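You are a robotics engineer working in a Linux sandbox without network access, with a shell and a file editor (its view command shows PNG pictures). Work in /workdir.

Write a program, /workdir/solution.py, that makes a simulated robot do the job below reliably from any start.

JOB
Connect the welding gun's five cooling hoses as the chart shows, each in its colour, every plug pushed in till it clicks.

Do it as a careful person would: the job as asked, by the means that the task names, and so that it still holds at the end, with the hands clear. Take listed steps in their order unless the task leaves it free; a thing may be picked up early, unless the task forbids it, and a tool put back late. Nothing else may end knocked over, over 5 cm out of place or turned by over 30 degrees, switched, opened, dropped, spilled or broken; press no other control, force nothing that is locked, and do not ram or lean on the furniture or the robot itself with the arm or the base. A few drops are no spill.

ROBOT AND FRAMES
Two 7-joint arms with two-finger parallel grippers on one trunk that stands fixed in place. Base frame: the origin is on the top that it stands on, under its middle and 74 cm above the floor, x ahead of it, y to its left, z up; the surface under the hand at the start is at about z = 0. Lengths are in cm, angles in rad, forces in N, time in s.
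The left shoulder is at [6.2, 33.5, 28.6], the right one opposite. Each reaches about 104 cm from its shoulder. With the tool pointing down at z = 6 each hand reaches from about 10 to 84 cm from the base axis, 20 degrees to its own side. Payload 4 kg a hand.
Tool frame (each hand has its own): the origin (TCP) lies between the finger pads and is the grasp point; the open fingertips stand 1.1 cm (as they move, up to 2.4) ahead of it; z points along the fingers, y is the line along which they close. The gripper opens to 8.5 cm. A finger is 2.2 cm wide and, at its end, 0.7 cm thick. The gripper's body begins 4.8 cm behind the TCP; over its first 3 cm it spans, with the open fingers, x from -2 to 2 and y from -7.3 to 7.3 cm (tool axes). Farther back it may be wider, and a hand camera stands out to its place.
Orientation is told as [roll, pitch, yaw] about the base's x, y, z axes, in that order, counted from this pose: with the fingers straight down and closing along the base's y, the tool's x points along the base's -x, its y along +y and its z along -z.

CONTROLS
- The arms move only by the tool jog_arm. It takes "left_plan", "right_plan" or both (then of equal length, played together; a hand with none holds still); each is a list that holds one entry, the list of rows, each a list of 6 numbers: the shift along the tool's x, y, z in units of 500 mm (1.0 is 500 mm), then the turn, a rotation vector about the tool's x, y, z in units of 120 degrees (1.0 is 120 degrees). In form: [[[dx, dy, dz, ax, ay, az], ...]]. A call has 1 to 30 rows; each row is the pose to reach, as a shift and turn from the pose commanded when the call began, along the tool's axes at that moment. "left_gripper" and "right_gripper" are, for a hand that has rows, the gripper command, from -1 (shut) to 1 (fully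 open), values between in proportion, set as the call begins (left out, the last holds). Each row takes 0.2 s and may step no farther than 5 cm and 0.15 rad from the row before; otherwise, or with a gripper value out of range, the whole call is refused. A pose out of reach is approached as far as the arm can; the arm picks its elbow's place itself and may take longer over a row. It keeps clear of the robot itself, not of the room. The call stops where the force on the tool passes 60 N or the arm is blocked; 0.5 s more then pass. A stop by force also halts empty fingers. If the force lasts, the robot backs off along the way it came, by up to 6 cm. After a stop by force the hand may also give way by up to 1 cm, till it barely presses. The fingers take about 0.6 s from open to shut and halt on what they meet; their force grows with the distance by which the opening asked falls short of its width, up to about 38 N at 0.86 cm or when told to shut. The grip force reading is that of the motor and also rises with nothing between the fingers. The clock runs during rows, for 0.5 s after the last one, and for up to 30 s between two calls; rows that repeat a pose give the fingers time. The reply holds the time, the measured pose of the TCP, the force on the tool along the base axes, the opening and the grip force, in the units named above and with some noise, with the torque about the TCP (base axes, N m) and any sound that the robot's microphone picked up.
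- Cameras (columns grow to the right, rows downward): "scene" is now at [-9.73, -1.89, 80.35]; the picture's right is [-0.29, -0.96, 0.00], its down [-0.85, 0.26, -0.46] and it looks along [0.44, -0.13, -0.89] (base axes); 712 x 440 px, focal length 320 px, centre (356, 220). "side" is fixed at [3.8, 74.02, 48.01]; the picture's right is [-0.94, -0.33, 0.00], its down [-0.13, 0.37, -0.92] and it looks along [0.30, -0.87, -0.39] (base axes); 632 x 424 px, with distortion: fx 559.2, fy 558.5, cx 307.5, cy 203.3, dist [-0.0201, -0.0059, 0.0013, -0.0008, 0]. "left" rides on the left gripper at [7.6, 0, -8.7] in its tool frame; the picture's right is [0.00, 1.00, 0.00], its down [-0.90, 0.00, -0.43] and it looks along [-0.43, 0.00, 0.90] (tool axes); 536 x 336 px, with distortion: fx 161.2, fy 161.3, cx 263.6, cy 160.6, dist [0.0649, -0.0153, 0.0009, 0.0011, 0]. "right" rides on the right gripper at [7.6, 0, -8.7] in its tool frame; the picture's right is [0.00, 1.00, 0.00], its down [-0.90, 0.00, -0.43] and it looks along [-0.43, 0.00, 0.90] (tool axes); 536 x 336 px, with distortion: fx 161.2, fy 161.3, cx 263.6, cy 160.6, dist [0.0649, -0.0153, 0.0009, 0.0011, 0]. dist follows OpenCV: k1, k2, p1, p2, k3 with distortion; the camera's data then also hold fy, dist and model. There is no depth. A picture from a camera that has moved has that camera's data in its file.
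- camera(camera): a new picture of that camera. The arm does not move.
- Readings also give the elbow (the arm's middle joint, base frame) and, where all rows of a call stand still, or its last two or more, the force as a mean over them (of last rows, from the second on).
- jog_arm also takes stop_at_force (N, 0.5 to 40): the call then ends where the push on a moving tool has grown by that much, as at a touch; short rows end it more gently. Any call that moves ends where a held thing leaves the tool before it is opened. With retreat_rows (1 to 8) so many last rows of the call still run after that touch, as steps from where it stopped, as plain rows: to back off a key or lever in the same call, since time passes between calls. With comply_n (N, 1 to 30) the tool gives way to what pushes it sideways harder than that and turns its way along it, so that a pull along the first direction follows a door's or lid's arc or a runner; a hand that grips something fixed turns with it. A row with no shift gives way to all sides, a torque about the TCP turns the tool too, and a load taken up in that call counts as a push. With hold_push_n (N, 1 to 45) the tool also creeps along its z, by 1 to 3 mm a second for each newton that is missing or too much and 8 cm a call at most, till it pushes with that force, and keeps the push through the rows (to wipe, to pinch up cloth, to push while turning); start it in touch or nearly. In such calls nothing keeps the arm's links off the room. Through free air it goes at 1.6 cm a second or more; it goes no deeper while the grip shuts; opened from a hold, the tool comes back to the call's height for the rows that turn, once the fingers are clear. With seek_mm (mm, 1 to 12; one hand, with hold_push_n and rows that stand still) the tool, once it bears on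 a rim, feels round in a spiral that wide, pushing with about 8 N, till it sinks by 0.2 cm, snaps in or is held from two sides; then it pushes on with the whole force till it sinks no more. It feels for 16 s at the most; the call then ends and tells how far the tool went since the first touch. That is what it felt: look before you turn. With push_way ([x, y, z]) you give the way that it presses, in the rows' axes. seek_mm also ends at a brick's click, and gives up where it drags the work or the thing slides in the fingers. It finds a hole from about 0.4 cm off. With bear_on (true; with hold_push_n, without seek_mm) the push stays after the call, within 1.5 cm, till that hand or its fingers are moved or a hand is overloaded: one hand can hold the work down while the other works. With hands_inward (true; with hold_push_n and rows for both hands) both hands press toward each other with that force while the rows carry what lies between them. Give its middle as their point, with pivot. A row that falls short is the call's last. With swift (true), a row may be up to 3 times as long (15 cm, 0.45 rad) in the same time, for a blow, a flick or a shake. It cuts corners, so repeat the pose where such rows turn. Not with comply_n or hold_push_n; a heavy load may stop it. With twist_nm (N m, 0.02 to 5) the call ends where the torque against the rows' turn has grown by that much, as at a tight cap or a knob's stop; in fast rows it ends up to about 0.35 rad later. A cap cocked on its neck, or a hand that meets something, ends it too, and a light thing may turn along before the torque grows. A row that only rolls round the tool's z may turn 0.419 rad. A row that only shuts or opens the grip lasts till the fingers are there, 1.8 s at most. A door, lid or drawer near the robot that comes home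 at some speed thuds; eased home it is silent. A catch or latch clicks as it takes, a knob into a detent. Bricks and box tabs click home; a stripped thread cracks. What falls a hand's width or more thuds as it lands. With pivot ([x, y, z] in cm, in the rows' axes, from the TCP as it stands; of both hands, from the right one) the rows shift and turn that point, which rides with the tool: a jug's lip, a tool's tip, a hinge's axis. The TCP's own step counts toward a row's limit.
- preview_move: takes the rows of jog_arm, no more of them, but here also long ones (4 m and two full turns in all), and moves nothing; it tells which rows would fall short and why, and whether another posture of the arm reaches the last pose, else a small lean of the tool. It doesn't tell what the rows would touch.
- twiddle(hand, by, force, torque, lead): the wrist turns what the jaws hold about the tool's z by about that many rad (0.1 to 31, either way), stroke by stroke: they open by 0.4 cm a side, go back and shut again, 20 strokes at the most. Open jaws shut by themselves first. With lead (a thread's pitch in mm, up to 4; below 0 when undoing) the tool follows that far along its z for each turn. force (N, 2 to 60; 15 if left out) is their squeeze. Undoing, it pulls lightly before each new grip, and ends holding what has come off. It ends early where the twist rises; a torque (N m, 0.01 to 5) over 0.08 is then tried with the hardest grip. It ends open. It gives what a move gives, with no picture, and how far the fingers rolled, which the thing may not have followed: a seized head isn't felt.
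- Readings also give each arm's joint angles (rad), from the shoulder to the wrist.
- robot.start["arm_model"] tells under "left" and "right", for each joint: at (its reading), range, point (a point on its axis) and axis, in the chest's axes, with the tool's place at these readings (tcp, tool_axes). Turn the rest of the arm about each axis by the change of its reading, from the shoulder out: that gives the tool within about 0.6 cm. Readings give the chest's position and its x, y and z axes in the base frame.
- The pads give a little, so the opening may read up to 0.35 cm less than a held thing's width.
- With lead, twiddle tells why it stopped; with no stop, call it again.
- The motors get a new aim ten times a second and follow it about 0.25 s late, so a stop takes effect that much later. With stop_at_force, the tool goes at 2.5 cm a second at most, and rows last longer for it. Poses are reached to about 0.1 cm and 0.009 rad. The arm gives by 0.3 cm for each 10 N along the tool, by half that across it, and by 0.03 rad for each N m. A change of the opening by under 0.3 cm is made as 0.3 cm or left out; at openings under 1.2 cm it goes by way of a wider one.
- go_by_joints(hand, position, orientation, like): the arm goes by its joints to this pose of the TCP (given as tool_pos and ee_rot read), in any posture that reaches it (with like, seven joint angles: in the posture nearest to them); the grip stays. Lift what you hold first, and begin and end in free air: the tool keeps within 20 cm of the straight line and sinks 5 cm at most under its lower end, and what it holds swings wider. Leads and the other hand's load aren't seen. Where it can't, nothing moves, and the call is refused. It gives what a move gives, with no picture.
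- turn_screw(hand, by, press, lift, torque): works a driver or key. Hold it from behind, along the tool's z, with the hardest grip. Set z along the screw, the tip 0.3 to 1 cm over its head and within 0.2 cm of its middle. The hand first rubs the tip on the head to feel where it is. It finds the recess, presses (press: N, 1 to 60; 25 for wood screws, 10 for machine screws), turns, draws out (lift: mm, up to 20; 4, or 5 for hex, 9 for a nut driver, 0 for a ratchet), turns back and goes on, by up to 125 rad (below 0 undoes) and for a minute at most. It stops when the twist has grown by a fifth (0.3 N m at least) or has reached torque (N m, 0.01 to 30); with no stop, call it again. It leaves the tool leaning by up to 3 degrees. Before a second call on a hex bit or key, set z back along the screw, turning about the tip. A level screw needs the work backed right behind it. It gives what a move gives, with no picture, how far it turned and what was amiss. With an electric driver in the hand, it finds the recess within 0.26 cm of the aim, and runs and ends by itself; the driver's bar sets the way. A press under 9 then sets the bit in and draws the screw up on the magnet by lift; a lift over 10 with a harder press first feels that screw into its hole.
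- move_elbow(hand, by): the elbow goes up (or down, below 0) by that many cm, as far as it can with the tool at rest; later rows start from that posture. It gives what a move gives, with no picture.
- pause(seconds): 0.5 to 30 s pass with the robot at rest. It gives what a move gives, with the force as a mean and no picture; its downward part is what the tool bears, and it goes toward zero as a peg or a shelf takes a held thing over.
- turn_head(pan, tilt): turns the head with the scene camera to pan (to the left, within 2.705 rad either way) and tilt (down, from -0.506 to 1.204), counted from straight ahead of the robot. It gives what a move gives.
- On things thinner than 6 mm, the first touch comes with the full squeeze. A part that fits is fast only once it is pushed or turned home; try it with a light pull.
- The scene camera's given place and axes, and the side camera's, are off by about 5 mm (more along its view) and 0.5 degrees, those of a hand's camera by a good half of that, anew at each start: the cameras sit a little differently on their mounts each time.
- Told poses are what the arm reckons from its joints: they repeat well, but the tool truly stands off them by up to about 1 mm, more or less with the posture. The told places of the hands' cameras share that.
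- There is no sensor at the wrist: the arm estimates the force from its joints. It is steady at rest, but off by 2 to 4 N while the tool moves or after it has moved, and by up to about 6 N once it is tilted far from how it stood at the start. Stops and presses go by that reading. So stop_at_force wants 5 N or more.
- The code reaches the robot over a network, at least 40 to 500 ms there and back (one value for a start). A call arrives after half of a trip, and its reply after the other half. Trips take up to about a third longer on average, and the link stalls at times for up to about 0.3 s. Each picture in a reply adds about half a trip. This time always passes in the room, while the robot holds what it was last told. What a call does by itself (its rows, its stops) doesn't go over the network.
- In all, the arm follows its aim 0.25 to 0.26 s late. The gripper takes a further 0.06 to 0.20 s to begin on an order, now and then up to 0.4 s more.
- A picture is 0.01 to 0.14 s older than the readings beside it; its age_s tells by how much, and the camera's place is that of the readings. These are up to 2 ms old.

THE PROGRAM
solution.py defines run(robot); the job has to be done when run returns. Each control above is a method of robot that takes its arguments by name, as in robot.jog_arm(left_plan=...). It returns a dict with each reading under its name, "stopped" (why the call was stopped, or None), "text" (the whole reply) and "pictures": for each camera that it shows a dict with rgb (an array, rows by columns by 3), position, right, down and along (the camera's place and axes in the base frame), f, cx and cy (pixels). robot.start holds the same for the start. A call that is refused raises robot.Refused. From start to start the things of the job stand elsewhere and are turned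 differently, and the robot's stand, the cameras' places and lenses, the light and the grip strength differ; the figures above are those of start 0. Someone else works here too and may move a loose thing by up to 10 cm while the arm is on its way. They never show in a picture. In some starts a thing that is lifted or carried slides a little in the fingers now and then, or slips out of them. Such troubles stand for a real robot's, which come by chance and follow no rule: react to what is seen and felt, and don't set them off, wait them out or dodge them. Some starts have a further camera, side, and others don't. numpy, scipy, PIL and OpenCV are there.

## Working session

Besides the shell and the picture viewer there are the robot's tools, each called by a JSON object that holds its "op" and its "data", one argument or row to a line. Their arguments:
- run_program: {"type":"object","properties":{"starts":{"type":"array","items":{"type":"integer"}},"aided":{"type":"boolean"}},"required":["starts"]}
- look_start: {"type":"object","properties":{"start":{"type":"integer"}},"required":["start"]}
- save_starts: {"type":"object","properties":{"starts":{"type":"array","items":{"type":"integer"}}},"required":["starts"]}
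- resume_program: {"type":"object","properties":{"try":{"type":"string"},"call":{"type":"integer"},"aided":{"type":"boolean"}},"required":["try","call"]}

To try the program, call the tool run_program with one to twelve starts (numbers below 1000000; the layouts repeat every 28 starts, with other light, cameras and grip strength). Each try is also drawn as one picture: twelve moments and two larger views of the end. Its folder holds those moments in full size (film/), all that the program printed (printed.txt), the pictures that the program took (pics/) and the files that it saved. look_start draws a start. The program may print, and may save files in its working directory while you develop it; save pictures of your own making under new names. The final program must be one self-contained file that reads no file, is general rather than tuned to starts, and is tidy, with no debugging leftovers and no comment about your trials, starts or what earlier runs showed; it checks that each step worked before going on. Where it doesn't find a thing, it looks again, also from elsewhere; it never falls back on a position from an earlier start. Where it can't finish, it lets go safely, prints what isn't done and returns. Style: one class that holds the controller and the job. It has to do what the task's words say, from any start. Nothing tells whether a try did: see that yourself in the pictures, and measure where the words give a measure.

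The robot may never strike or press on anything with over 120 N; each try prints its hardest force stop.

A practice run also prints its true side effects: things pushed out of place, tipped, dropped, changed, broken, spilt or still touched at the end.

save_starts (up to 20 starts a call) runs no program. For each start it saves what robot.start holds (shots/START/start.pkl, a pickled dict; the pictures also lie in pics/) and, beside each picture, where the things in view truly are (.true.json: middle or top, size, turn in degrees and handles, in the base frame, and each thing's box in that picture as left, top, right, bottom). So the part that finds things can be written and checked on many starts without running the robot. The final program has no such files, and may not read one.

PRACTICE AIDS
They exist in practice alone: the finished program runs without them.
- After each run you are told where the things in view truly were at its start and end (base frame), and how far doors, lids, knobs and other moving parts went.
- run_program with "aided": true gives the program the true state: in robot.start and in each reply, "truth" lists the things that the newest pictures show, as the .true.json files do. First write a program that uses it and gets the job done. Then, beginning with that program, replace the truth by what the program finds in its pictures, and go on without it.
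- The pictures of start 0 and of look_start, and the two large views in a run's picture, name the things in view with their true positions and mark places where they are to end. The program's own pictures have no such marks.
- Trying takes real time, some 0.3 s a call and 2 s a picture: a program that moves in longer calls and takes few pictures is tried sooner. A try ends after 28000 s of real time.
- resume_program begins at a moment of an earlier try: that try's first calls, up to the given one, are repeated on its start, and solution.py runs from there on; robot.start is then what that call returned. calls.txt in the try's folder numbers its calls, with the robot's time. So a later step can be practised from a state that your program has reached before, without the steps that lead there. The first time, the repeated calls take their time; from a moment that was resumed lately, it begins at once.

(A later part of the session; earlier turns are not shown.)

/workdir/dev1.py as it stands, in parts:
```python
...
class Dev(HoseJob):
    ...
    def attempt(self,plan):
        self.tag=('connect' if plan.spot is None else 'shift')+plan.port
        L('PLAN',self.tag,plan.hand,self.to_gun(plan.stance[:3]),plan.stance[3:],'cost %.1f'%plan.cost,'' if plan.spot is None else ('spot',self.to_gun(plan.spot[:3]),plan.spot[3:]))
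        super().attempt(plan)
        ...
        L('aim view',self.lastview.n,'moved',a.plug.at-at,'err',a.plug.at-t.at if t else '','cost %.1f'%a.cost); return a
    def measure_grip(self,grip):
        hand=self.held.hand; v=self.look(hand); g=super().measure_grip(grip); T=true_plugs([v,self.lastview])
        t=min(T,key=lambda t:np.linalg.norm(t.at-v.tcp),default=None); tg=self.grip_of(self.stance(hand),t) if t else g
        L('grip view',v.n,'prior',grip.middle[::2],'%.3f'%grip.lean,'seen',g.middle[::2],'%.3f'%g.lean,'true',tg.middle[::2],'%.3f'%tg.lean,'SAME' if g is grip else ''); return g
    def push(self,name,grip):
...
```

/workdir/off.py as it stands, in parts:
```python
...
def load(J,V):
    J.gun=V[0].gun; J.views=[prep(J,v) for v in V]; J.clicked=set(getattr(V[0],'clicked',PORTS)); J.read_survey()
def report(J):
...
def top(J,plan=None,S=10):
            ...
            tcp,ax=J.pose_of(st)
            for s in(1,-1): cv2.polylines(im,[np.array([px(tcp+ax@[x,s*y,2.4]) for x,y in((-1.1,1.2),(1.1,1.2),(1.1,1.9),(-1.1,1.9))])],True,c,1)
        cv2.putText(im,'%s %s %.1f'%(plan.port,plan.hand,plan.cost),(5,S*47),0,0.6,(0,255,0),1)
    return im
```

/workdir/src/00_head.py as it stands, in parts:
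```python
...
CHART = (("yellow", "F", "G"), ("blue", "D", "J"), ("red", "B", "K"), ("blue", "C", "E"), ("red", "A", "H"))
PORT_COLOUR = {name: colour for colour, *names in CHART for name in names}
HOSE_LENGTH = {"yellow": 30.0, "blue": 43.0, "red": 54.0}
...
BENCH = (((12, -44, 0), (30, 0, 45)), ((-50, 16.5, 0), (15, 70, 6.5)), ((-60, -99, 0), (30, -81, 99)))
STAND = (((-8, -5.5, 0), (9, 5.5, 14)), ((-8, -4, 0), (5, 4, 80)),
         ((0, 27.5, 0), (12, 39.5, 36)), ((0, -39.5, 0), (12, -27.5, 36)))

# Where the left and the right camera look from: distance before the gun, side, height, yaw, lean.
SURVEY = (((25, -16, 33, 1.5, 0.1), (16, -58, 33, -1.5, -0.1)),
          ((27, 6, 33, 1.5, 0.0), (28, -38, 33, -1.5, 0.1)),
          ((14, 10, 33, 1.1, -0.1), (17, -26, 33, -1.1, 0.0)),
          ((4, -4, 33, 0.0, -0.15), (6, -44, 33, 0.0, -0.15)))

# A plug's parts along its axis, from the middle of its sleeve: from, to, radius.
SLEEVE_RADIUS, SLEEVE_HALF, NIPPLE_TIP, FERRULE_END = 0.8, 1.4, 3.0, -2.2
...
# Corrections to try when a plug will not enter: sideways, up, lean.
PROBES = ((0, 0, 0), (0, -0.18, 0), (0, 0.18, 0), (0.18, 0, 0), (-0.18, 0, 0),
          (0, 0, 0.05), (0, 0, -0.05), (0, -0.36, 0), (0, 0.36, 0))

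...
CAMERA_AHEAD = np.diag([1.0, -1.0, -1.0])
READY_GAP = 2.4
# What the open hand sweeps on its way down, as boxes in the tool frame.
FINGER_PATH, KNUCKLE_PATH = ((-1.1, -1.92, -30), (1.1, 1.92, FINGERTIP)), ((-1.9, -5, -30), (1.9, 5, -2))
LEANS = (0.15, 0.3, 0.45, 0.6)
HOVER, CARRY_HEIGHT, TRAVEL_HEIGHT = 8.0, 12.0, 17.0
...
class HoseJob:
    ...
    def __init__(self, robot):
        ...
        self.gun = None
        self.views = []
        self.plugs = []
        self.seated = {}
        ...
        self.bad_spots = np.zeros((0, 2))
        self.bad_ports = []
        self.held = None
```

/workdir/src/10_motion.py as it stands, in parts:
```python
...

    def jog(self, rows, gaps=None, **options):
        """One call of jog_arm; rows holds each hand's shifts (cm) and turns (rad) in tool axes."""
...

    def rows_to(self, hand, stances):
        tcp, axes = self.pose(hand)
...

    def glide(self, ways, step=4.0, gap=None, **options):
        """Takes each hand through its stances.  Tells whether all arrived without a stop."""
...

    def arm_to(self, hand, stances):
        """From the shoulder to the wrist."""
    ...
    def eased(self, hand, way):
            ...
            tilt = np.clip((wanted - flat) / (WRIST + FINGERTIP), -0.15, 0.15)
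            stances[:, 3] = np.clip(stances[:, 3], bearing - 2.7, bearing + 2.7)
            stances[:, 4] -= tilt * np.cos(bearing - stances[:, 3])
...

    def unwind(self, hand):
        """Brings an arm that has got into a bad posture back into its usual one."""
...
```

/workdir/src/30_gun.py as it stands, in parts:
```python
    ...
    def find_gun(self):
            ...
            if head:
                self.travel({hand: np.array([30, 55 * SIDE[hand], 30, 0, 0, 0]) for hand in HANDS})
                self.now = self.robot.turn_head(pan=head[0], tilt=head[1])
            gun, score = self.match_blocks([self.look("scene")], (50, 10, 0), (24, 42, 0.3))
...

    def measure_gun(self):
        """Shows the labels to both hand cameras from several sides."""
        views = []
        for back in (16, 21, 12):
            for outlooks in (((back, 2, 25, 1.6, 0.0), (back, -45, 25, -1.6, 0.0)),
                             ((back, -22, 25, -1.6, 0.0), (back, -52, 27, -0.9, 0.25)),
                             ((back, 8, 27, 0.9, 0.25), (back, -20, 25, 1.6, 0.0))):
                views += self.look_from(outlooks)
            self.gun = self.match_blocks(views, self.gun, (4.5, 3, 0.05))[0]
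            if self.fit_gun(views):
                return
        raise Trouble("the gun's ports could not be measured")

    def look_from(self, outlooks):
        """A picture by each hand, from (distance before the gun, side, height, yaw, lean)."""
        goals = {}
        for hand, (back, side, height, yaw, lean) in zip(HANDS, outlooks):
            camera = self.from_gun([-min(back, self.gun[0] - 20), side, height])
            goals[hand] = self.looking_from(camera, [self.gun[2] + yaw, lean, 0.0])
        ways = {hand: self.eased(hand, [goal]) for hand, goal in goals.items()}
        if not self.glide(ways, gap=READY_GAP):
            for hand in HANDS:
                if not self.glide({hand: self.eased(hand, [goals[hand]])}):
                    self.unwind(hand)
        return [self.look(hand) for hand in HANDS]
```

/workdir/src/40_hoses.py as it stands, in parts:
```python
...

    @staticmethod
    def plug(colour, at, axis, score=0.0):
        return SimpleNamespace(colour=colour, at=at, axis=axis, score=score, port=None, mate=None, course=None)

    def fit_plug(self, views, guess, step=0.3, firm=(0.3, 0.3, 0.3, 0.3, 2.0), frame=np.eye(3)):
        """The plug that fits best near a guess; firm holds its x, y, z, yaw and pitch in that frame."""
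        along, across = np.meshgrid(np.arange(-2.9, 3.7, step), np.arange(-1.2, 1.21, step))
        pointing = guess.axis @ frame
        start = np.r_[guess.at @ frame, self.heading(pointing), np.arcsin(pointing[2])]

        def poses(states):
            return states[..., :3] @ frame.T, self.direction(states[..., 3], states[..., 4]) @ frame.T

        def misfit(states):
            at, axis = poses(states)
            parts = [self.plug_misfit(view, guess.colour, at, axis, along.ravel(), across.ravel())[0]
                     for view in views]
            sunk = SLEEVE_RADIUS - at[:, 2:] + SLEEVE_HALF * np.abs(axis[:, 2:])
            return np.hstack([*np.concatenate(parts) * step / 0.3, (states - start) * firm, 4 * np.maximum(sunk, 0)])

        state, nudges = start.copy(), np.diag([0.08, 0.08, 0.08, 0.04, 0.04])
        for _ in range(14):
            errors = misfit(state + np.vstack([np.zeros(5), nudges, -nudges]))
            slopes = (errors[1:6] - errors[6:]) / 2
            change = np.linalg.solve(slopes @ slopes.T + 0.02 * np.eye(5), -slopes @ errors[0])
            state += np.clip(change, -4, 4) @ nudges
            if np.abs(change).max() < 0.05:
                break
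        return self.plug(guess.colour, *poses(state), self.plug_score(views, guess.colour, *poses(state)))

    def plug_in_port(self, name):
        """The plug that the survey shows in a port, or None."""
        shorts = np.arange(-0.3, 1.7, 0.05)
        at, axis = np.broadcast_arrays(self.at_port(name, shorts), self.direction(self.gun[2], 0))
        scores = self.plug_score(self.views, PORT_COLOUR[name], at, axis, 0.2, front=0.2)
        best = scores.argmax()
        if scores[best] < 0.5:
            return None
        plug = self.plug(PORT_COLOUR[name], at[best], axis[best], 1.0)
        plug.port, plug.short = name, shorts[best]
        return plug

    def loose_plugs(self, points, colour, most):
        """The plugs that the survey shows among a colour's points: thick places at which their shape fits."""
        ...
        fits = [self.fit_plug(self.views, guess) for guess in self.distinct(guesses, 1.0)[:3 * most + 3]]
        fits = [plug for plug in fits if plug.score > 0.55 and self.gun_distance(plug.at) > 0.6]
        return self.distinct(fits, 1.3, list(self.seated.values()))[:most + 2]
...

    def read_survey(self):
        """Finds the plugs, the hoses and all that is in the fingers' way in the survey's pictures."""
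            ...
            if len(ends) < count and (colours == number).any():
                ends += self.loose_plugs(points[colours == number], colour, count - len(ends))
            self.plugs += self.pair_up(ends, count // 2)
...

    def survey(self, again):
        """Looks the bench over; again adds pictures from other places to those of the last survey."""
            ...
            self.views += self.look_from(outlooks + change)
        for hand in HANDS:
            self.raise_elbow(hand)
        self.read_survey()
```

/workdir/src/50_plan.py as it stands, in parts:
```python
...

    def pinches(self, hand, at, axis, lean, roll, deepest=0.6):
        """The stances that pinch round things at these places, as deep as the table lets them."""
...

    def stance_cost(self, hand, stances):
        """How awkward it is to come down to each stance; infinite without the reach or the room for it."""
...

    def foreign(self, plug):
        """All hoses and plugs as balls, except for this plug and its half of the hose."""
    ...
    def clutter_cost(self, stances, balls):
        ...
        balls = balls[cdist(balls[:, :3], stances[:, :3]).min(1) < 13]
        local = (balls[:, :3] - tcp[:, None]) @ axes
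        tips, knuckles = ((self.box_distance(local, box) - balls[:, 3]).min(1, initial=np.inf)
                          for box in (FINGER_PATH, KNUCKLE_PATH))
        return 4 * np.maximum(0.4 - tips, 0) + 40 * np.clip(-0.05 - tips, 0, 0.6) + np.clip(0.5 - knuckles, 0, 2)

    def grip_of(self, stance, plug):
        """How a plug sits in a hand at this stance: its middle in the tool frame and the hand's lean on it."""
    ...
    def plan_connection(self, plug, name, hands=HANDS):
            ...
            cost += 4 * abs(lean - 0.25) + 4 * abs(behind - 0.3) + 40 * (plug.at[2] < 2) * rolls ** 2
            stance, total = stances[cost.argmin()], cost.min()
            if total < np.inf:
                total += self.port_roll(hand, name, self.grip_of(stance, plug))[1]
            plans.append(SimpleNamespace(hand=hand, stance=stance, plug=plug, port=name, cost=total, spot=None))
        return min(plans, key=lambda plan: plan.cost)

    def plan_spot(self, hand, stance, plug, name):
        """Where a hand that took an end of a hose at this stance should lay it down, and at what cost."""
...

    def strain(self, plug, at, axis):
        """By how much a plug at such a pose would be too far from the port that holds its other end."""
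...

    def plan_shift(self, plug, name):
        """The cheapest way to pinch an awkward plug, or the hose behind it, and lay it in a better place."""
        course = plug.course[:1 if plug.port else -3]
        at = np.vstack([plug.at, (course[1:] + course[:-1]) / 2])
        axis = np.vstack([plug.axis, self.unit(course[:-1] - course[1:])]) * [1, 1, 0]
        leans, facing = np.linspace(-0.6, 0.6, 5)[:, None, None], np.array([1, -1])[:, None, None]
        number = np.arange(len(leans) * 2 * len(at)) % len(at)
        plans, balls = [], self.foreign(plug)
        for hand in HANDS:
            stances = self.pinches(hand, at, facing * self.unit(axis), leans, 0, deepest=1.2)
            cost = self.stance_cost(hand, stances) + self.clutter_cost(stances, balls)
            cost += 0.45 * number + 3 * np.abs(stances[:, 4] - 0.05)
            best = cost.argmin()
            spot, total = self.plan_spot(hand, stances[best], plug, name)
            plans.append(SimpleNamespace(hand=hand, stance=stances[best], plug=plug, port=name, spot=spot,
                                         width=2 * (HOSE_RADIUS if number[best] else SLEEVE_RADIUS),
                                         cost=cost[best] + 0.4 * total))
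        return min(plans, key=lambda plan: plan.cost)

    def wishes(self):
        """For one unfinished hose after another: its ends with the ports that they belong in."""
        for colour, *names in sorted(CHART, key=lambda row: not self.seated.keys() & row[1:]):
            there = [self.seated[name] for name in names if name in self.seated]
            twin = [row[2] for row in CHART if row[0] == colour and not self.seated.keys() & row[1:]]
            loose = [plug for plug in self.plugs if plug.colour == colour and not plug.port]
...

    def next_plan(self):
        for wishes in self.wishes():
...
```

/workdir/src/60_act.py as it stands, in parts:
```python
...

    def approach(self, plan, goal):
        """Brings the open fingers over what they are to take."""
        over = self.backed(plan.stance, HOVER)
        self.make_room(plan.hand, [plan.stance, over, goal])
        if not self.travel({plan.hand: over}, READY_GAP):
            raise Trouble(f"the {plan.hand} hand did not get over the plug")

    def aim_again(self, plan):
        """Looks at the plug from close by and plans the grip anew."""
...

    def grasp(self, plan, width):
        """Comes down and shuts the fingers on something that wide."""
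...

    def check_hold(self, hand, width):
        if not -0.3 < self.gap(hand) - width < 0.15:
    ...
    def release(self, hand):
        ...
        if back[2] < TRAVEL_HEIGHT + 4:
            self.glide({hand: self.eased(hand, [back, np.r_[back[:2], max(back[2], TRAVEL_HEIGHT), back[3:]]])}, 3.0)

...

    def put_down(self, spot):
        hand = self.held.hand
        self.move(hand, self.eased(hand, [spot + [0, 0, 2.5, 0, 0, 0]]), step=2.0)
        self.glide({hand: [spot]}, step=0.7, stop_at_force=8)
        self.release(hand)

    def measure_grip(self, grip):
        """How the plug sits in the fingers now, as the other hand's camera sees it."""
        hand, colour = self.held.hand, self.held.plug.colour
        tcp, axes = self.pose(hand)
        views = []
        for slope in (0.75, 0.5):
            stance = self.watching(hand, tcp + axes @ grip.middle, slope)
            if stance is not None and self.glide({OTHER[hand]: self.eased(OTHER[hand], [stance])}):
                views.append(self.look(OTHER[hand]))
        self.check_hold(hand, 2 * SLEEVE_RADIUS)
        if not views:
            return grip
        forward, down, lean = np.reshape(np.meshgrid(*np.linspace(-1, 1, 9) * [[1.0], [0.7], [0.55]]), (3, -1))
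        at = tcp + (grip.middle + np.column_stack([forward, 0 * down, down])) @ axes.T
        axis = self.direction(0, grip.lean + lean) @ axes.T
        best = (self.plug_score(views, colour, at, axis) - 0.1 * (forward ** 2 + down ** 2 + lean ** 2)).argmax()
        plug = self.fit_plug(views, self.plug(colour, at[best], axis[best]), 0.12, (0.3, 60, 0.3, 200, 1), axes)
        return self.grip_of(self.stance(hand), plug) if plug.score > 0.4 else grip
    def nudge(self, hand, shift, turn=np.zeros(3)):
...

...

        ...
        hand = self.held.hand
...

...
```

```bash
cd /workdir; cp -r src src_v2; python - <<'EOF'
from rep import *
# ---- head
between('00_head.py','STAND = (',"# A plug's parts",'''STAND = (((-8, -5.5, 0), (9, 5.5, 14)), ((-8, -4, 0), (5, 4, 80)),
         ((0, 27.5, 0), (12, 39.5, 70)), ((0, -39.5, 0), (12, -27.5, 70)))
WRIST_LINE = 18.0

# Where each camera looks at the labels from: side, height, yaw and lean, in the gun's frame.
OUTLOOKS = {"left": ((8, 27, 0.9, 0.25), (2, 25, 1.6, 0.0), (-22, 25, -1.6, 0.0)),
            "right": ((-52, 27, -0.9, 0.25), (-45, 25, -1.6, 0.0), (-20, 25, 1.6, 0.0))}
SURVEY_PICTURES = 4

''')
rep('00_head.py','''PORT_COLOUR =''','''INNER_PORTS = "EH"
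PORT_COLOUR =''')
rep('00_head.py','''READY_GAP = 2.4
# What the open hand sweeps on its way down, as boxes in the tool frame.
FINGER_PATH, KNUCKLE_PATH = ((-1.1, -1.92, -30), (1.1, 1.92, FINGERTIP)), ((-1.9, -5, -30), (1.9, 5, -2))
''','''READY_GAP = 2.4
# Ways to pinch: the opening on the way down, how near the tips go to the table, and a cost.
PINCHES = ((READY_GAP, 0.1, 0.0), (1.5, 0.1, 1.5), (READY_GAP, 0.8, 2.5))
''')
rep('00_head.py','''        self.views = []
''','''        self.outlooks = {}
        self.views = []
''')
rep('00_head.py','''        self.bad_ports = []
''','''        self.used_spots = np.zeros((0, 2))
        self.bad_ports = []
        self.tries = []
''')
# ---- motion
between('10_motion.py','    def jog(','    def rows_to(','''    def jog(self, hand, rows, gap=None, **options):
        """One call of jog_arm; the rows hold shifts (cm) and turns (rad) in the tool's axes."""
        options[hand + "_plan"] = [(np.asarray(rows) / ([50.0] * 3 + [np.radians(120)] * 3)).tolist()]
        if gap is not None:
            options[hand + "_gripper"] = float(np.clip(gap / 4.25 - 1, -1, 1))
        self.now = self.robot.jog_arm(**options)
        return self.now

''')
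between('10_motion.py','    def glide(','    def arm_to(','''    def glide(self, hand, way, step=4.0, **options):
        """Takes a hand through these stances.  Tells whether it arrived without a stop."""
        path = self.spread([self.stance(hand), *way], step)
        for part in np.array_split(path, -(-len(path) // 24)):
            if self.jog(hand, self.rows_to(hand, part), **options)["stopped"]:
                return False
            left = self.rows_to(hand, part[-1:])[0]
            if np.linalg.norm(left[:3]) > 1.5 or np.linalg.norm(left[3:]) > 0.09:
                return False
        return True

    def move(self, hand, way, step=4.0):
        if not self.glide(hand, way, step):
            raise Trouble(f"the {hand} hand did not get through")

    def set_gap(self, hand, gap):
        self.jog(hand, np.zeros((2, 6)), gap)

''')
between('10_motion.py','            stances[:, 3] = np.clip(stances[:, 3], bearing - 2.7','    def unwind(','''            ahead = np.clip((WRIST_LINE - self.shoulder[hand][0] - arm[:, 0]) / (WRIST + FINGERTIP), 0, 0.15)
            yaw = stances[:, 3] = np.clip(stances[:, 3], bearing - 2.7, bearing + 2.7)
            stances[:, 4] -= tilt * np.cos(bearing - yaw) + ahead * np.cos(yaw)
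            stances[:, 5] -= tilt * np.sin(bearing - yaw) - ahead * np.sin(yaw)
        return list(stances)

    def travel(self, hand, goal, gap=READY_GAP):
        """Takes an empty hand to a goal, high over the hoses.  Tells whether it arrived."""
        way = [np.r_[end[:2], max(end[2], TRAVEL_HEIGHT), end[3:]] for end in (self.stance(hand), goal)]
        return self.glide(hand, self.eased(hand, way + [goal]), gap=gap)

    def park(self, hand, aside):
        """Takes a hand at least that far out on its own side, with the elbow up."""
        here = self.stance(hand)
        if SIDE[hand] * here[1] < aside - 2 or here[2] < TRAVEL_HEIGHT - 1:
            goal = np.array([35, SIDE[hand] * min(aside, 75), 22, SIDE[hand] * 0.5, 0, 0])
            if not self.travel(hand, goal):
                self.unwind(hand)
                self.travel(hand, goal)
        joints = self.now[hand + "_joint angles"]
        if abs(joints[1] * np.sin(joints[2])) > 0.25:
            self.now = self.robot.move_elbow(hand=hand, by=20)

    def make_room(self, hand, stances):
        """Takes the other hand out of the way of this one, as it stands and at these stances."""
        centres, radii = self.hand_balls([self.stance(hand), *stances])
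        self.park(OTHER[hand], max((radii - SIDE[hand] * centres[..., 1]).max() + 18, 32))

''')
open('src/10_motion.py','a').write('''
    def sight(self, stances, points):
        """The rays from the hand's camera at each stance to the points, and which ones it sees."""
        tcp, axes = self.pose_of(stances)
        rays = points - (tcp + axes @ CAMERA)[:, None]
        forward, across, down = np.moveaxis(rays @ axes, -1, 0)
        depth = np.maximum(0.9 * down - 0.43 * forward, 0.01)
        row, column = (-0.9 * forward - 0.43 * down) / depth, np.abs(across) / depth
        return rays, (depth > 5) & (column < 1.3) & (row > -0.8) & (row < np.maximum(0.06, 0.55 * column - 0.15))
''')
# ---- gun
rep('30_gun.py','''                self.travel({hand: np.array([30, 55 * SIDE[hand], 30, 0, 0, 0]) for hand in HANDS})
''','''                for hand in HANDS:
                    self.park(hand, 55)
''')
between('30_gun.py','    def measure_gun(',None,'''    def measure_gun(self):
        """Shows the labels to both hand cameras from several sides."""
        views = []
        for back in (16, 21, 12):
            for hand in HANDS:
                side, height, yaw, lean = np.transpose(OUTLOOKS[hand])
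                cameras = self.from_gun(np.column_stack([0 * side - min(back, self.gun[0] - 20), side, height]))
                turns = np.column_stack([self.gun[2] + yaw, lean, 0 * lean])
                views += self.look_from(hand, self.looking_from(cameras, turns))
            self.gun = self.match_blocks(views, self.gun, (4.5, 3, 0.05))[0]
            if self.fit_gun(views):
                return
        raise Trouble("the gun's ports could not be measured")

    def look_from(self, hand, stances):
        """Pictures by a hand's camera from these stances, taken in the order of the shortest way."""
        self.make_room(hand, stances)
        ways = [np.vstack([self.stance(hand), *order]) for order in itertools.permutations(stances)]
        way = min(ways, key=lambda way: np.abs(np.diff(way, axis=0) * [1, 1, 1, 30, 30, 30]).max(1).sum())
        views = []
        for stance in way[1:]:
            if not self.travel(hand, stance):
                self.unwind(hand)
                self.travel(hand, stance)
            views.append(self.look(hand))
        return views
''')
# ---- hoses
rep('40_hoses.py','def loose_plugs(self, points, colour, most):','def loose_plugs(self, points, colour, most, least):')
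rep('40_hoses.py','plug.score > 0.55 and','plug.score > least and')
rep('40_hoses.py','def read_survey(self):','def read_survey(self, least):')
rep('40_hoses.py','colour, count - len(ends))','colour, count - len(ends), least)')
between('40_hoses.py','    def survey(',None,'''    def choose_outlooks(self):
        """For each hand, stances whose pictures together fix every place on the bench well."""
        points = np.vstack([self.bench_grid(6.0, (1.0, 6.0)), *[self.at_port(name, np.arange(2)) for name in PORTS]])
        points = points[self.room_distance(points) > 0]
        options = {}
        for hand in HANDS:
            x, y, z, yaw, lean, roll = self.chance.uniform((18, -8, 28, -0.3, -0.2, -0.2),
                                                           (self.gun[0] - 2, 40, 35, 1.7, 0.35, 0.2), (900, 6)).T
            cameras = np.column_stack([x, self.gun[1] - 24 + SIDE[hand] * y, z])
            stances = self.looking_from(cameras, np.column_stack([SIDE[hand] * yaw, lean, roll]))
            wrists = self.arm_to(hand, stances) + self.shoulder[hand]
            usable = (self.reach_margin(hand, stances) > 3) & (self.clearance(stances) > 3)
            stances = stances[usable & (wrists[:, 0] > WRIST_LINE)]
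            rays, seen = self.sight(stances, points)
            squares = (rays ** 2).sum(-1)[..., None, None]
            across = np.eye(3) - rays[..., None] * rays[..., None, :] / squares
            options[hand] = stances, seen[..., None, None] * across / squares
        known, outlooks = np.eye(3) / 2000, {hand: [] for hand in HANDS}
        for hand in HANDS * SURVEY_PICTURES:
            stances, gains = options[hand]
            best = np.argmin((np.linalg.det(known + gains) ** (-1 / 3)).sum(1))
            known = known + gains[best]
            outlooks[hand].append(stances[best])
        return outlooks

    def survey(self, again):
        """Looks the bench over; again adds pictures from other places to those of the last survey."""
        if again or not self.outlooks:
            self.outlooks = self.choose_outlooks()
        self.views = self.views[-2 * SURVEY_PICTURES:] if again else []
        for hand in sorted(HANDS, key=lambda hand: SIDE[hand] * (self.stance(hand)[1] - self.gun[1] + 22)):
            self.views += self.look_from(hand, self.outlooks[hand])
        self.read_survey(0.55 if again else 0.7)
''')
EOF
cat > t_cov2.py <<'EOF'
from t_cov import *
import time
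ims=[]
for g in ((38.5,9,0),(50,19,0),(48.5,-6.5,0),(43,-1,0),(38,14,0),(44,3,0)):
    J=job(); J.gun=np.array(g,float); t=time.time(); O=J.choose_outlooks(); t=time.time()-t
    Vs=[fake(J,h,s) for h in HANDS for s in O[h]]
    x,y=np.meshgrid(np.arange(6,-48,-0.25),np.arange(22,-76,-0.25),indexing='ij'); P=J.from_gun(np.stack([x,y,0*x+.8],-1))
    n=sum(J.sample(v.free,J.project(v,P))*(np.linalg.norm(P-v.origin,axis=-1)<58) for v in Vs)
    im=cv2.applyColorMap(np.uint8(np.clip(n,0,6)*42),cv2.COLORMAP_JET); im[P[...,0]<3]=0; im[J.room_distance(P)<0]=90
    for v in Vs:
        c=J.to_gun(v.origin); p=(int((22-c[1])*4),int((6-c[0])*4)); cv2.circle(im,p,4,(255,255,255),-1); d=v.tool[:,0]; cv2.line(im,p,(int(p[0]-d[1]*20),int(p[1]-d[0]*20)),(255,255,255),1)
    ims.append(im); print(g,round(t,1))
    for h in HANDS: print(np.round(O[h],1).tolist())
cv2.imwrite('v/a.png',np.vstack([np.hstack(ims[:3]),np.hstack(ims[3:])]))
EOF
python t_cov2.py
```

```text
(38.5, 9, 0) 0.2
[[25.9, -21.0, 22.7, 0.0, 0.0, -0.1], [29.1, 7.9, 21.6, 0.8, -0.1, -0.0], [22.5, -22.9, 18.5, 1.2, -0.2, 0.1], [31.6, 13.4, 17.1, 1.7, 0.0, 0.2]]
[[19.9, -7.7, 23.9, -0.1, -0.0, -0.1], [32.2, -49.9, 16.3, -1.6, 0.3, -0.1], [26.8, -7.0, 20.8, -0.8, -0.2, -0.1], [23.6, -47.7, 18.5, -0.7, -0.2, -0.2]]
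(50, 19, 0) 0.3
[[35.4, -11.0, 22.7, 0.0, 0.0, -0.1], [39.8, 17.9, 21.6, 0.8, -0.1, -0.0], [12.4, -10.2, 22.6, -0.2, -0.2, -0.0], [40.7, 23.4, 17.1, 1.7, 0.0, 0.2]]
[[19.5, -8.1, 25.3, -0.1, -0.2, -0.1], [33.4, -29.5, 23.3, -0.4, -0.2, 0.2], [41.7, -39.9, 16.3, -1.6, 0.3, -0.1], [31.0, -1.5, 20.6, -0.1, 0.3, -0.2]]
(48.5, -6.5, 0) 0.3
[[33.6, -23.7, 19.1, -0.1, 0.0, -0.2], [39.5, -2.1, 17.1, 1.7, 0.0, 0.2], [25.2, -27.8, 23.8, 1.0, -0.1, 0.0], [16.1, -17.3, 20.0, -0.1, -0.1, -0.2]]
[[18.8, -57.5, 22.7, -0.2, -0.1, 0.2], [27.0, -63.5, 17.3, -1.7, 0.3, 0.1], [39.2, -38.8, 19.1, -1.0, -0.2, -0.1], [41.6, -52.8, 22.0, -0.3, 0.2, 0.1]]
(43, -1, 0) 0.2
[[28.1, -5.3, 22.5, 0.2, -0.1, -0.2], [19.3, -26.7, 25.1, -0.1, -0.2, -0.1], [35.2, 3.4, 17.1, 1.7, 0.0, 0.2], [24.1, -28.5, 21.0, 0.6, -0.2, -0.2]]
[[31.0, -58.6, 22.1, 0.3, 0.3, 0.2], [27.3, -53.1, 22.9, -0.8, -0.1, 0.2], [32.5, -21.1, 20.1, -0.8, -0.1, -0.2], [12.1, -63.7, 22.5, 0.2, -0.2, 0.2]]
(38, 14, 0) 0.2
[[25.5, -16.0, 22.7, 0.0, 0.0, -0.1], [14.5, -17.6, 24.6, 0.2, -0.1, 0.1], [27.0, 8.8, 19.1, 0.2, -0.0, -0.1], [31.2, 18.4, 17.1, 1.7, 0.0, 0.2]]
[[22.7, 2.6, 23.3, -0.7, -0.1, -0.0], [31.8, -44.9, 16.3, -1.6, 0.3, -0.1], [31.9, -36.3, 23.5, -1.3, -0.2, -0.1], [29.1, -18.3, 19.1, -1.0, -0.2, -0.1]]
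(44, 3, 0) 0.2
[[30.4, -27.0, 22.7, 0.0, 0.0, -0.1], [15.9, -6.7, 24.6, 0.3, -0.1, -0.1], [34.2, 1.9, 21.6, 0.8, -0.1, -0.0], [36.0, 7.4, 17.1, 1.7, 0.0, 0.2]]
[[26.6, -8.4, 23.3, -0.7, -0.1, -0.0], [36.7, -55.9, 16.3, -1.6, 0.3, -0.1], [31.2, -39.1, 18.7, -0.7, -0.2, -0.1], [29.7, -45.2, 16.6, -1.6, 0.1, -0.1]]
```

View /workdir/v/a.png

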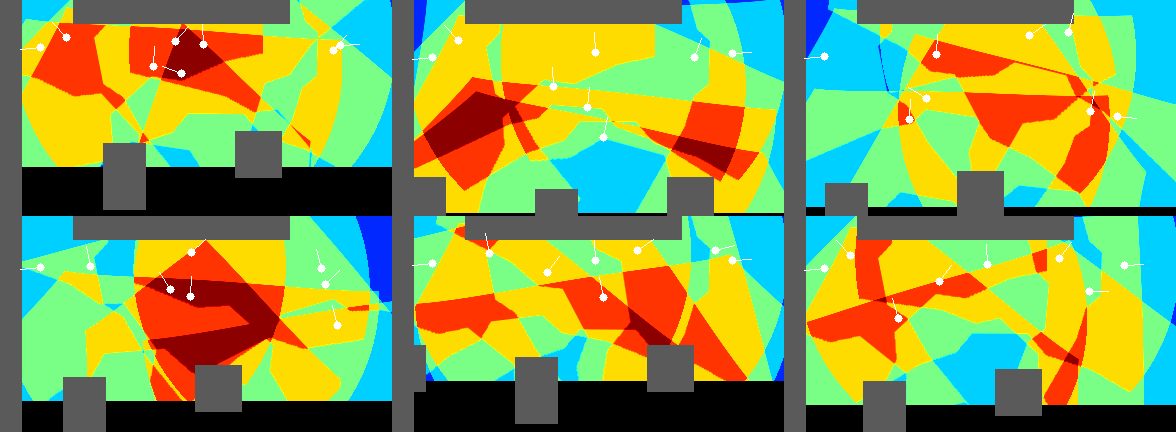

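```bash
cd /workdir; python - <<'EOF'
from rep import *
rep('00_head.py','SURVEY_PICTURES = 4','SURVEY_PICTURES = 5')
between('40_hoses.py','            stances = stances[usable','            outlooks[hand].append','''            stances = stances[usable & (wrists[:, 0] > WRIST_LINE) & (stances[:, 2] > TRAVEL_HEIGHT)]
            rays, seen = self.sight(stances, points)
            across = self.unit(np.cross(rays[:, :, None], np.eye(3)[:2]))
            across *= (seen / np.linalg.norm(rays, axis=-1))[..., None, None]
            options[hand] = stances, across[..., None] * across[..., None, :]
        known, outlooks = np.eye(3) / 4000, {hand: [] for hand in HANDS}
        for hand in HANDS * SURVEY_PICTURES:
            stances, gains = options[hand]
            best = np.argmin(np.linalg.det(known + gains).sum(-1).clip(1e-30) * 0 + 0) if False else \\
                np.argmin(np.linalg.det(known + gains) ** -0.5 @ [1, 2] @ np.ones(len(points)))
            known = known + gains[best]
''')
rep('40_hoses.py','''            best = np.argmin(np.linalg.det(known + gains).sum(-1).clip(1e-30) * 0 + 0) if False else \\
                np.argmin(np.linalg.det(known + gains) ** -0.5 @ [1, 2] @ np.ones(len(points)))
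''','''            best = (np.linalg.det(known + gains) ** -0.5 @ [1, 2]).sum(1).argmin()
''')
rep('40_hoses.py','whose pictures together fix every place on the bench well','whose pictures together fix a hose well, wherever and however it lies')

# ---- plan
between('50_plan.py','    def pinches(','    def stance_cost(','''    def pinches(self, hand, at, axis, lean, roll, deepest=0.6, floor=0.1):
        """The stances that pinch round things at these places, as deep as the floor lets them."""
        pitch, facing = np.arcsin(axis[..., 2]), self.heading(at - self.shoulder[hand])
        yaw = self.heading(axis) + np.arcsin(np.clip(np.tan(pitch) * np.tan(roll), -1, 1))
        turns = np.broadcast_arrays(facing + self.wrap(yaw - facing), lean + pitch, roll)
        stances = np.stack([*np.broadcast_arrays(*np.moveaxis(at, -1, 0), turns[0])[:3], *turns], -1).reshape(-1, 6)
        lean, roll = stances[:, 4], stances[:, 5]
        corner = 1.1 * np.abs(np.sin(lean)) + (READY_GAP / 2 + 0.4) * np.abs(np.sin(roll))
        depth = (np.maximum(stances[:, 2], HOSE_RADIUS) - floor - corner) / (np.cos(lean) * np.cos(roll))
        return self.backed(stances, -np.minimum(depth, deepest))

''')
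between('50_plan.py','    def foreign(','    def grip_of(','''    def foreign(self, *plugs):
        """All hoses and plugs as balls, except for these plugs and their halves of a hose."""
        return np.vstack([self.untraced] + [self.outline(other) for other in self.plugs
                                            if all(other is not plug for plug in plugs)])

    def clutter_cost(self, stances, balls, gap=READY_GAP):
        """How badly the open fingers would meet these balls on their way down to each stance."""
        tcp, axes = self.pose_of(stances)
        balls = balls[cdist(balls[:, :3], stances[:, :3]).min(1) < 13]
        local = np.abs(((balls[:, :3] - tcp[:, None]) @ axes).clip([-99, -99, 0], 99))
        tips, knuckles = ((self.box_distance(local, ((-9, -9, -9), corner)) - balls[:, 3]).min(1, initial=np.inf)
                          for corner in ((1.1, gap / 2 + 0.72, FINGERTIP), (1.9, gap / 2 + 3.8, -2)))
        return 4 * np.maximum(0.4 - tips, 0) + 40 * np.clip(-0.05 - tips, 0, 0.6) + np.clip(0.5 - knuckles, 0, 2)

''')
rep('50_plan.py','''        local = np.abs(((balls[:, :3] - tcp[:, None]) @ axes).clip([-99, -99, 0], 99))
        tips, knuckles = ((self.box_distance(local, ((-9, -9, -9), corner)) - balls[:, 3]).min(1, initial=np.inf)
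                          for corner in ((1.1, gap / 2 + 0.72, FINGERTIP), (1.9, gap / 2 + 3.8, -2)))
''','''        local = (balls[:, :3] - tcp[:, None]) @ axes
        tips, knuckles = ((self.box_distance(local, ((-x, -y, -30), (x, y, z))) - balls[:, 3]).min(1, initial=np.inf)
                          for x, y, z in ((1.1, gap / 2 + 0.72, FINGERTIP), (1.9, gap / 2 + 3.8, -2)))
''')
rep('50_plan.py','''            stance, total = stances[cost.argmin()], cost.min()
''','''            cost += 15 * np.maximum(stances[:, 2] - plug.at[2] + 0.1, 0)
            stance, total = stances[cost.argmin()], cost.min()
''')
rep('50_plan.py','''            plans.append(SimpleNamespace(hand=hand, stance=stance, plug=plug, port=name, cost=total, spot=None))
''','''            plans.append(SimpleNamespace(hand=hand, stance=stance, plug=plug, port=name, cost=total, spot=None,
                                         gap=READY_GAP, width=2 * SLEEVE_RADIUS))
''')
between('50_plan.py','    def plan_spot(','    def strain(','''    @staticmethod
    def free_end(plug):
        """Points of a hose that may be laid elsewhere, from nipple and sleeve back to its middle or its port."""
        held = plug.mate.course[-2::-1] if plug.mate and plug.mate.port else np.zeros((0, 3))
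        return np.vstack([plug.at + (NIPPLE_TIP - 0.3) * plug.axis, plug.at, plug.course, held])

    def layings(self, plug):
        """Shapes into which the free end of a hose can be bent: its points and the turn at each."""
        points = self.free_end(plug)[::-1]
        steps = np.diff(points, axis=0)
        lengths = np.linalg.norm(steps[:, :2], axis=1)
        share = np.minimum(np.cumsum(lengths) / (lengths.sum() - 5), 1)
        bend, wave = np.reshape(np.meshgrid(np.linspace(-2.4, 2.4, 33), np.linspace(-1, 1, 9)), (2, -1, 1))
        turns = bend * share * (2 - share) + wave * np.sin(np.pi * share)
        laid = points[0] + np.cumsum(lengths[:, None] * self.direction(self.heading(steps) + turns, 0), axis=1)
        laid[..., 2] = SLEEVE_RADIUS
        return laid[:, ::-1], turns[:, ::-1]

    def plan_spot(self, hand, stance, plug, name):
        """Where a hand that took an end of a hose at this stance should lay it down, and at what cost."""
        points = self.free_end(plug)[:-1]
        held = cdist(points, [stance[:3]]).argmin()
        laid, turns = self.layings(plug)
        at, axis = laid[:, 1], self.direction(self.heading(plug.axis) + turns[:, 0], 0)
        lean = stance[4] - (held < 3) * np.arcsin(plug.axis[2]) * np.cos(stance[3] - self.heading(plug.axis))
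        spots = np.zeros((len(at), 6)) + [0, 0, 0, stance[3], lean, 0]
        offset = Rotation.from_rotvec(np.outer(turns[:, held], [0, 0, 1])).apply(stance[:3] - points[held])
        spots[:, :3], spots[:, 3] = laid[:, held] + offset, stance[3] + turns[:, held]
        spots[:, 2] = max(stance[2] - plug.at[2] + SLEEVE_RADIUS + 0.1, 0.3 + 1.1 * abs(np.sin(lean)))
        takes = []
        for taker, slant in itertools.product(HANDS, LEANS):
            grip = SimpleNamespace(middle=np.array([0.3, 0, 2.0]), lean=slant)
            takes.append(self.stance_cost(taker, self.pinches(taker, at, axis, slant, 0))
                         + self.port_roll(taker, name, grip)[1] + 4 * abs(slant - 0.25))
        cost = self.stance_cost(hand, spots) + np.minimum(np.min(takes, axis=0), 20)
        balls = self.foreign(plug)
        for places, room, weight in ((at, 4.5, 1), (at, 2.8, 4), (laid[:, 0], 1.5, 2), (spots, 2.0, 1)):
            apart = (cdist(places[:, :2], balls[:, :2]) - balls[:, 3]).min(1, initial=np.inf)
            cost += weight * np.maximum(room - apart, 0)
        moved = np.linalg.norm(at - plug.at, axis=1)
        bends = self.wrap(np.diff(self.heading(laid[:, :-2] - laid[:, 2:]), axis=1))
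        cost += 0.12 * moved + 3 * np.maximum(4 - moved, 0) + 8 * (bends ** 2).sum(1)
        cost += 0.05 * np.linalg.norm(at - self.at_port(name, 17), axis=1)
        cost += 3 * np.maximum(1.5 - self.room_distance(laid), 0).max(1)
        cost += 4 * (cdist(spots[:, :2], self.used_spots) < 3).sum(1)
        return spots[cost.argmin()], cost.min()

''')
between('50_plan.py','    def plan_shift(','    def wishes(','''    def plan_shift(self, plug, name):
        """The cheapest way to pinch an awkward plug, or the hose behind it, and lay it in a better place."""
        points = self.free_end(plug)
        hose = points[3:3 if plug.port else -3]
        at = np.vstack([np.maximum(points[:2], [-999, -999, SLEEVE_RADIUS]), hose])
        axis = np.vstack([plug.axis, plug.axis, (points[2:-2] - points[4:])[:len(hose)]])
        leans, facing = np.linspace(-0.6, 0.6, 7)[:, None, None], np.array([1, -1])[:, None, None, None]
        number = np.arange(2 * len(leans) * len(at)) % len(at)
        sleeve = number == 1
        plans, balls = [], self.foreign(plug, plug.mate)
        for hand, (gap, floor, extra) in itertools.product(HANDS, PINCHES):
            stances = self.pinches(hand, at, facing * self.unit(axis * [1, 1, 0]), leans, 0, 1.2, floor)
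            cost = self.stance_cost(hand, stances) + self.clutter_cost(stances, balls, gap) + extra
            cost += 0.45 * number + 1.5 * ~sleeve + 3 * np.abs(stances[:, 4] - 0.05)
            cost[np.where(sleeve, gap < READY_GAP, at[number, 2] < floor + 0.2)] = np.inf
            best = cost.argmin()
            plans.append(SimpleNamespace(hand=hand, stance=stances[best], plug=plug, port=name, gap=gap, cost=cost[best],
                                         width=2 * (SLEEVE_RADIUS if sleeve[best] else HOSE_RADIUS)))
        for plan in plans:
            plan.spot, cost = self.plan_spot(plan.hand, plan.stance, plug, name)
            plan.cost += 0.4 * cost
        return min(plans, key=lambda plan: plan.cost)

''')
between('50_plan.py','    def next_plan(',None,'''    def shove_cost(self, plug, name):
        """How much worse it is to plug this end in first: it shoves the other end over the bench."""
        if not plug.mate or plug.mate.port:
            return 0
        slack = HOSE_LENGTH[plug.colour] - np.linalg.norm(plug.mate.at - self.at_port(name, 0))
        return 0.25 * max(slack, 0) - 2 * (name in INNER_PORTS)

    def next_plan(self):
        """What to do for the first hose that needs it; a hose that has given much trouble waits."""
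        for wishes in sorted(self.wishes(), key=lambda wishes: sum(self.tries.count(name) for _, name in wishes) // 5):
            plans = [self.plan_connection(plug, name) for plug, name in wishes]
            best = min(plans, key=lambda plan: plan.cost + self.shove_cost(plan.plug, plan.port))
            if best.cost > 10:
                shift = min((self.plan_shift(plug, name) for plug, name in wishes), key=lambda plan: plan.cost)
                best = shift if shift.cost + 4 < best.cost else best
            if best.cost < np.inf:
                return best
        return None

    def watching(self, hand, at, slope, busy):
        """The best stance for the other hand to look down at a held plug from the side, or None."""
        other = OTHER[hand]
        side = SIDE[other]
        ahead, away, rise, yaw, lean, roll = np.reshape(np.meshgrid(
            (-5, 0, 5), (14, 17, 20, 24), (9, 12, 15, 18), (0, 0.7), (-0.3, 0, 0.3, 0.6), (0.1, 0.35, 0.6)), (6, -1))
        offset = np.column_stack([ahead, side * away, rise])
        stances = self.looking_from(at + offset, np.column_stack([self.gun[2] - side * yaw, lean, -side * roll]))
        centres, radii = self.hand_balls(busy)
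        room = self.clearance(stances, np.column_stack([np.vstack(centres), np.tile(radii, len(busy))]))
        reach = self.reach_margin(other, stances)
        cost = 0.25 * np.linalg.norm(offset, axis=1) + 0.15 * np.abs(ahead) + 2 * np.abs(lean - 0.2) + 2 * yaw
        cost += 8 * np.abs(np.arctan2(rise, away) - side * self.stance(hand)[5] - slope)
        cost += 0.4 * np.maximum(4 - reach, 0) + np.maximum(4 - room, 0) + np.maximum(11.5 - stances[:, 2], 0)
        seen = self.sight(stances, at + np.array([[-3, 0, 0], [3, 0, 0]]))[1].all(1)
        cost[~seen | (room < 2) | (reach < 0.5)] = np.inf
        return stances[cost.argmin()] if cost.min() < np.inf else None
''')

# ---- act
between('60_act.py','    def make_room(','    def aim_again(','''    def approach(self, plan, goal):
        """Brings the open fingers over what they are to take."""
        over = self.backed(plan.stance, HOVER)
        self.make_room(plan.hand, [plan.stance, over, goal])
        if not self.travel(plan.hand, over, plan.gap):
            raise Trouble(f"the {plan.hand} hand did not get over the plug")

''')
between('60_act.py','    def grasp(','    def check_hold(','''    def grasp(self, plan):
        """Comes down, shuts the fingers and lifts a little."""
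        hand, plug = plan.hand, plan.plug
        self.move(hand, [self.backed(plan.stance, distance) for distance in (HOVER - 1, 2.0)], step=2.0)
        self.glide(hand, [plan.stance], step=0.7, stop_at_force=8)
        stance = self.stance(hand)
        if np.linalg.norm(stance[:3] - plan.stance[:3]) > 0.35:
            raise Trouble("something is in the way of the fingers")
        self.set_gap(hand, 0)
        self.check_hold(hand, plan.width)
        self.held = SimpleNamespace(hand=hand, stance=stance, plug=plug, port=plan.port)
        self.clicked.discard(plug.port)
        if plug.port:
            self.move(hand, [stance - np.r_[2.5 * plug.axis, 0, 0, 0]], step=0.4)
        self.move(hand, [self.stance(hand) + [0, 0, 2.5, 0, 0, 0]], step=1.3)
        self.check_hold(hand, plan.width)

''')
rep('60_act.py','self.glide({hand: self.eased(hand, [back, np.r_[back[:2], max(back[2], TRAVEL_HEIGHT), back[3:]]])}, 3.0)','self.glide(hand, self.eased(hand, [back, np.r_[back[:2], max(back[2], TRAVEL_HEIGHT), back[3:]]]), 3.0)')
between('60_act.py','    def put_down(','        self.check_hold(hand, 2 * SLEEVE_RADIUS)\n        if not views','''    def put_down(self, spot):
        """Lifts what is held till the plug is off the bench, and lays it down."""
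        hand = self.held.hand
        here = self.stance(hand)
        lift = min(3 + 0.45 * np.linalg.norm(self.held.stance[:3] - self.held.plug.at), 9)
        way = [np.r_[here[:2], max(here[2], self.held.stance[2] + lift), here[3:]]]
        way += [spot + [0, 0, height, 0, 0, 0] for height in (lift, 2.0)]
        self.move(hand, self.eased(hand, way), step=2.0)
        self.glide(hand, [spot], step=0.7, stop_at_force=8)
        self.used_spots = np.vstack([self.used_spots, spot[:2]])
        self.release(hand)

    def measure_grip(self, name, grip):
        """How the plug sits in the fingers now, as the other hand's camera sees it."""
        hand, colour = self.held.hand, self.held.plug.colour
        tcp, axes = self.pose(hand)
        busy = [self.stance(hand), self.port_stance(name, grip, self.stance(hand)[5], 0)]
        views = []
        for slope in (0.75, 0.5):
            stance = self.watching(hand, tcp + axes @ grip.middle, slope, busy)
            if stance is not None and self.glide(OTHER[hand], self.eased(OTHER[hand], [stance])):
                views.append(self.look(OTHER[hand]))
''')
rep('60_act.py','self.jog({hand: np.outer(np.arange(1, count + 1) / count, row)})','self.jog(hand, np.outer(np.arange(1, count + 1) / count, row))')
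rep('60_act.py','''    def insert(self, name, grip):
        """Measures the grip before the port and feels for the way in.  Tells whether the plug is in."""
        hand = self.held.hand
        grip = self.measure_grip(grip)
''','''    def insert(self, name, grip, probes):
        """Feels for the way into a port.  Tells whether the plug is in."""
        hand = self.held.hand
''')
rep('60_act.py','for side, up, lean in PROBES:','for side, up, lean in probes:')
between('60_act.py','    def connect(','    def let_go(','''    def connect(self, plan):
        hand, name = plan.hand, plan.port
        self.approach(plan, self.port_stance(name, self.grip_of(plan.stance, plan.plug), 0, 4))
        plan = self.aim_again(plan)
        self.grasp(plan)
        grip = self.grip_of(self.held.stance, plan.plug)
        stage = self.port_stance(name, grip, self.port_roll(hand, name, grip)[0], 8)
        stage[2] = CARRY_HEIGHT
        self.carry(stage)
        for probes in (PROBES[:5], PROBES):
            grip = self.measure_grip(name, grip)
            if self.insert(name, grip, probes):
                self.release(hand)
                return
            self.move(hand, self.eased(hand, [stage]), step=2.0)
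        self.bad_ports.append((hand, name))
        raise Trouble("the plug did not enter")

    def shift(self, plan):
        self.approach(plan, plan.spot)
        self.grasp(plan)
        self.put_down(plan.spot)

''')
between('60_act.py','    def attempt(',None,'''    def attempt(self, plan):
        self.tries.append(plan.port)
        try:
            self.connect(plan) if plan.spot is None else self.shift(plan)
        except Trouble as trouble:
            print(f"Port {plan.port}: {trouble}.")
            if not self.held:
                self.bad_spots = np.vstack([self.bad_spots, plan.stance[:2]])
            self.let_go(plan.hand)

    def missing(self):
        """The connections that the last survey does not show as made."""
        return [f"{left}-{right}" for _, left, right in CHART
                if not {left, right} <= self.clicked or self.seated[left].mate is not self.seated[right]]

    def work(self):
        """Looks and acts, round after round, till all is connected or nothing more can be done."""
        self.find_gun()
        self.measure_gun()
        self.survey(again=False)
        idle = 0
        while self.missing() and idle < 4 and len(self.tries) < ROUNDS:
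            plan = self.next_plan()
            idle = 0 if plan else idle + 1
            if plan:
                self.attempt(plan)
            self.survey(again=not plan)

    def run(self):
        try:
            self.work()
        except (Trouble, self.robot.Refused) as trouble:
            print(f"Stopped: {trouble}.")
            if self.held:
                self.let_go(self.held.hand)
        for hand in sorted(HANDS, key=lambda hand: -SIDE[hand] * self.stance(hand)[1]):
            self.park(hand, 32)
        missing = self.missing()
        print("Not done: " + ", ".join(missing) if missing else "All five hoses are connected and have clicked.")
''')
rep('00_head.py','''PROBES = ((0, 0, 0), (0, -0.18, 0), (0, 0.18, 0), (0.18, 0, 0), (-0.18, 0, 0),
          (0, 0, 0.05), (0, 0, -0.05), (0, -0.36, 0), (0, 0.36, 0))''','''PROBES = ((0, 0, 0), (0, 0.17, 0), (0, -0.17, 0), (-0.17, 0, 0), (0.17, 0, 0), (0, 0, 0.05), (0, 0, -0.05),
          (0.14, 0.2, 0), (-0.14, -0.2, 0), (-0.14, 0.2, 0), (0.14, -0.2, 0), (0, 0.36, 0), (0, -0.36, 0))''')

s=open('dev1.py').read()
i=s.index('    def jog('); j=s.index('    def unwind(')
s=s[:i]+'''    def jog(self, h, rows, gap=None, **o):
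        r=super().jog(h,rows,gap,**o)
        extra=[l[:160] for l in r['text'].split('\\n') if not l.startswith(('left_','right_','chest','head','time_s','left joints','right joints'))]
        L(f"  {r['time_s']:.1f} {h[0]} n={len(rows)} st",np.round(self.stance(h),2).tolist(),'F',r[h+'_wrist_force'],'gap',r[h+'_finger_gap'],'q',np.round(r[h+'_joint angles'],1).tolist(),o or '',*extra)
        if np.linalg.norm(r[OTHER[h]+'_wrist_force'])>9 and not self.held: L('OTHER FORCE',r[OTHER[h]+'_wrist_force'])
        return r
    def glide(self,h,way,*a,**o):
        ok=super().glide(h,way,*a,**o)
        if not ok: L('GLIDE FAILED',h,np.round(way[-1],2).tolist(),self.now['stopped'])
        return ok
'''+s[j:]
s=s.replace("def measure_grip(self,grip):","def measure_grip(self,name,grip):").replace("super().measure_grip(grip)","super().measure_grip(name,grip)")
s=s.replace("'SAME' if g is grip else '')","'tip y %.2f'%((t.at+3*t.axis-v.tcp)@v.tool[:,1] if t else 0),'SAME' if g is grip else '')")
s=s.replace("'cost %.1f'%plan.cost,''","'cost %.1f'%plan.cost,plan.gap,plan.width,''")
open('dev1.py','w').write(s)
s=open('off.py').read().replace("J.read_survey()","J.read_survey(0.7)").replace("for x,y in((-1.1,1.2),(1.1,1.2),(1.1,1.9),(-1.1,1.9))","for x,y in np.array(((-1.1,0),(1.1,0),(1.1,.7),(-1.1,.7)))+[0,plan.gap/2]")
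s=s.replace("        cv2.putText(im,'%s %s %.1f'%(plan.port","""        if plan.spot is not None:
            laid,turns=J.layings(plan.plug); k=np.linalg.norm(J.free_end(plan.plug)[:-1]-plan.stance[:3],axis=1).argmin()
            b=(np.linalg.norm(laid[:,k,:2]-plan.spot[:2],axis=1)+9*abs(turns[:,k]+plan.stance[3]-plan.spot[3])).argmin(); cv2.polylines(im,[np.array([px(p) for p in laid[b]])],False,(255,0,255),1)
        cv2.putText(im,'%s %s %.1f'%(plan.port""")
open('off.py','w').write(s)
s=open('t_plan.py').read().replace("plan.stance[3:],round","plan.stance[2:],plan.gap,plan.width,round"); open('t_plan.py','w').write(s)
EOF
python t_cov2.py >/dev/null; cp v/a.png v/b.png; python t_plan.py 011_start5:1,11,23 011_start6:1,9 011_start3:1
```

```text
Traceback (most recent call last):
  File "/workdir/t_plan.py", line 9, in <module>
    J=job(); t0=time.time(); load(J,V); t1=time.time(); plan=J.next_plan()
                                                             ~~~~~~~~~~~^^
  File "all", line 995, in next_plan
  File "all", line 995, in <genexpr>
  File "all", line 948, in plan_shift
  File "all", line 812, in pinches
ValueError: operands could not be broadcast together with shapes (7,1,1) (2,1,21) 
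```

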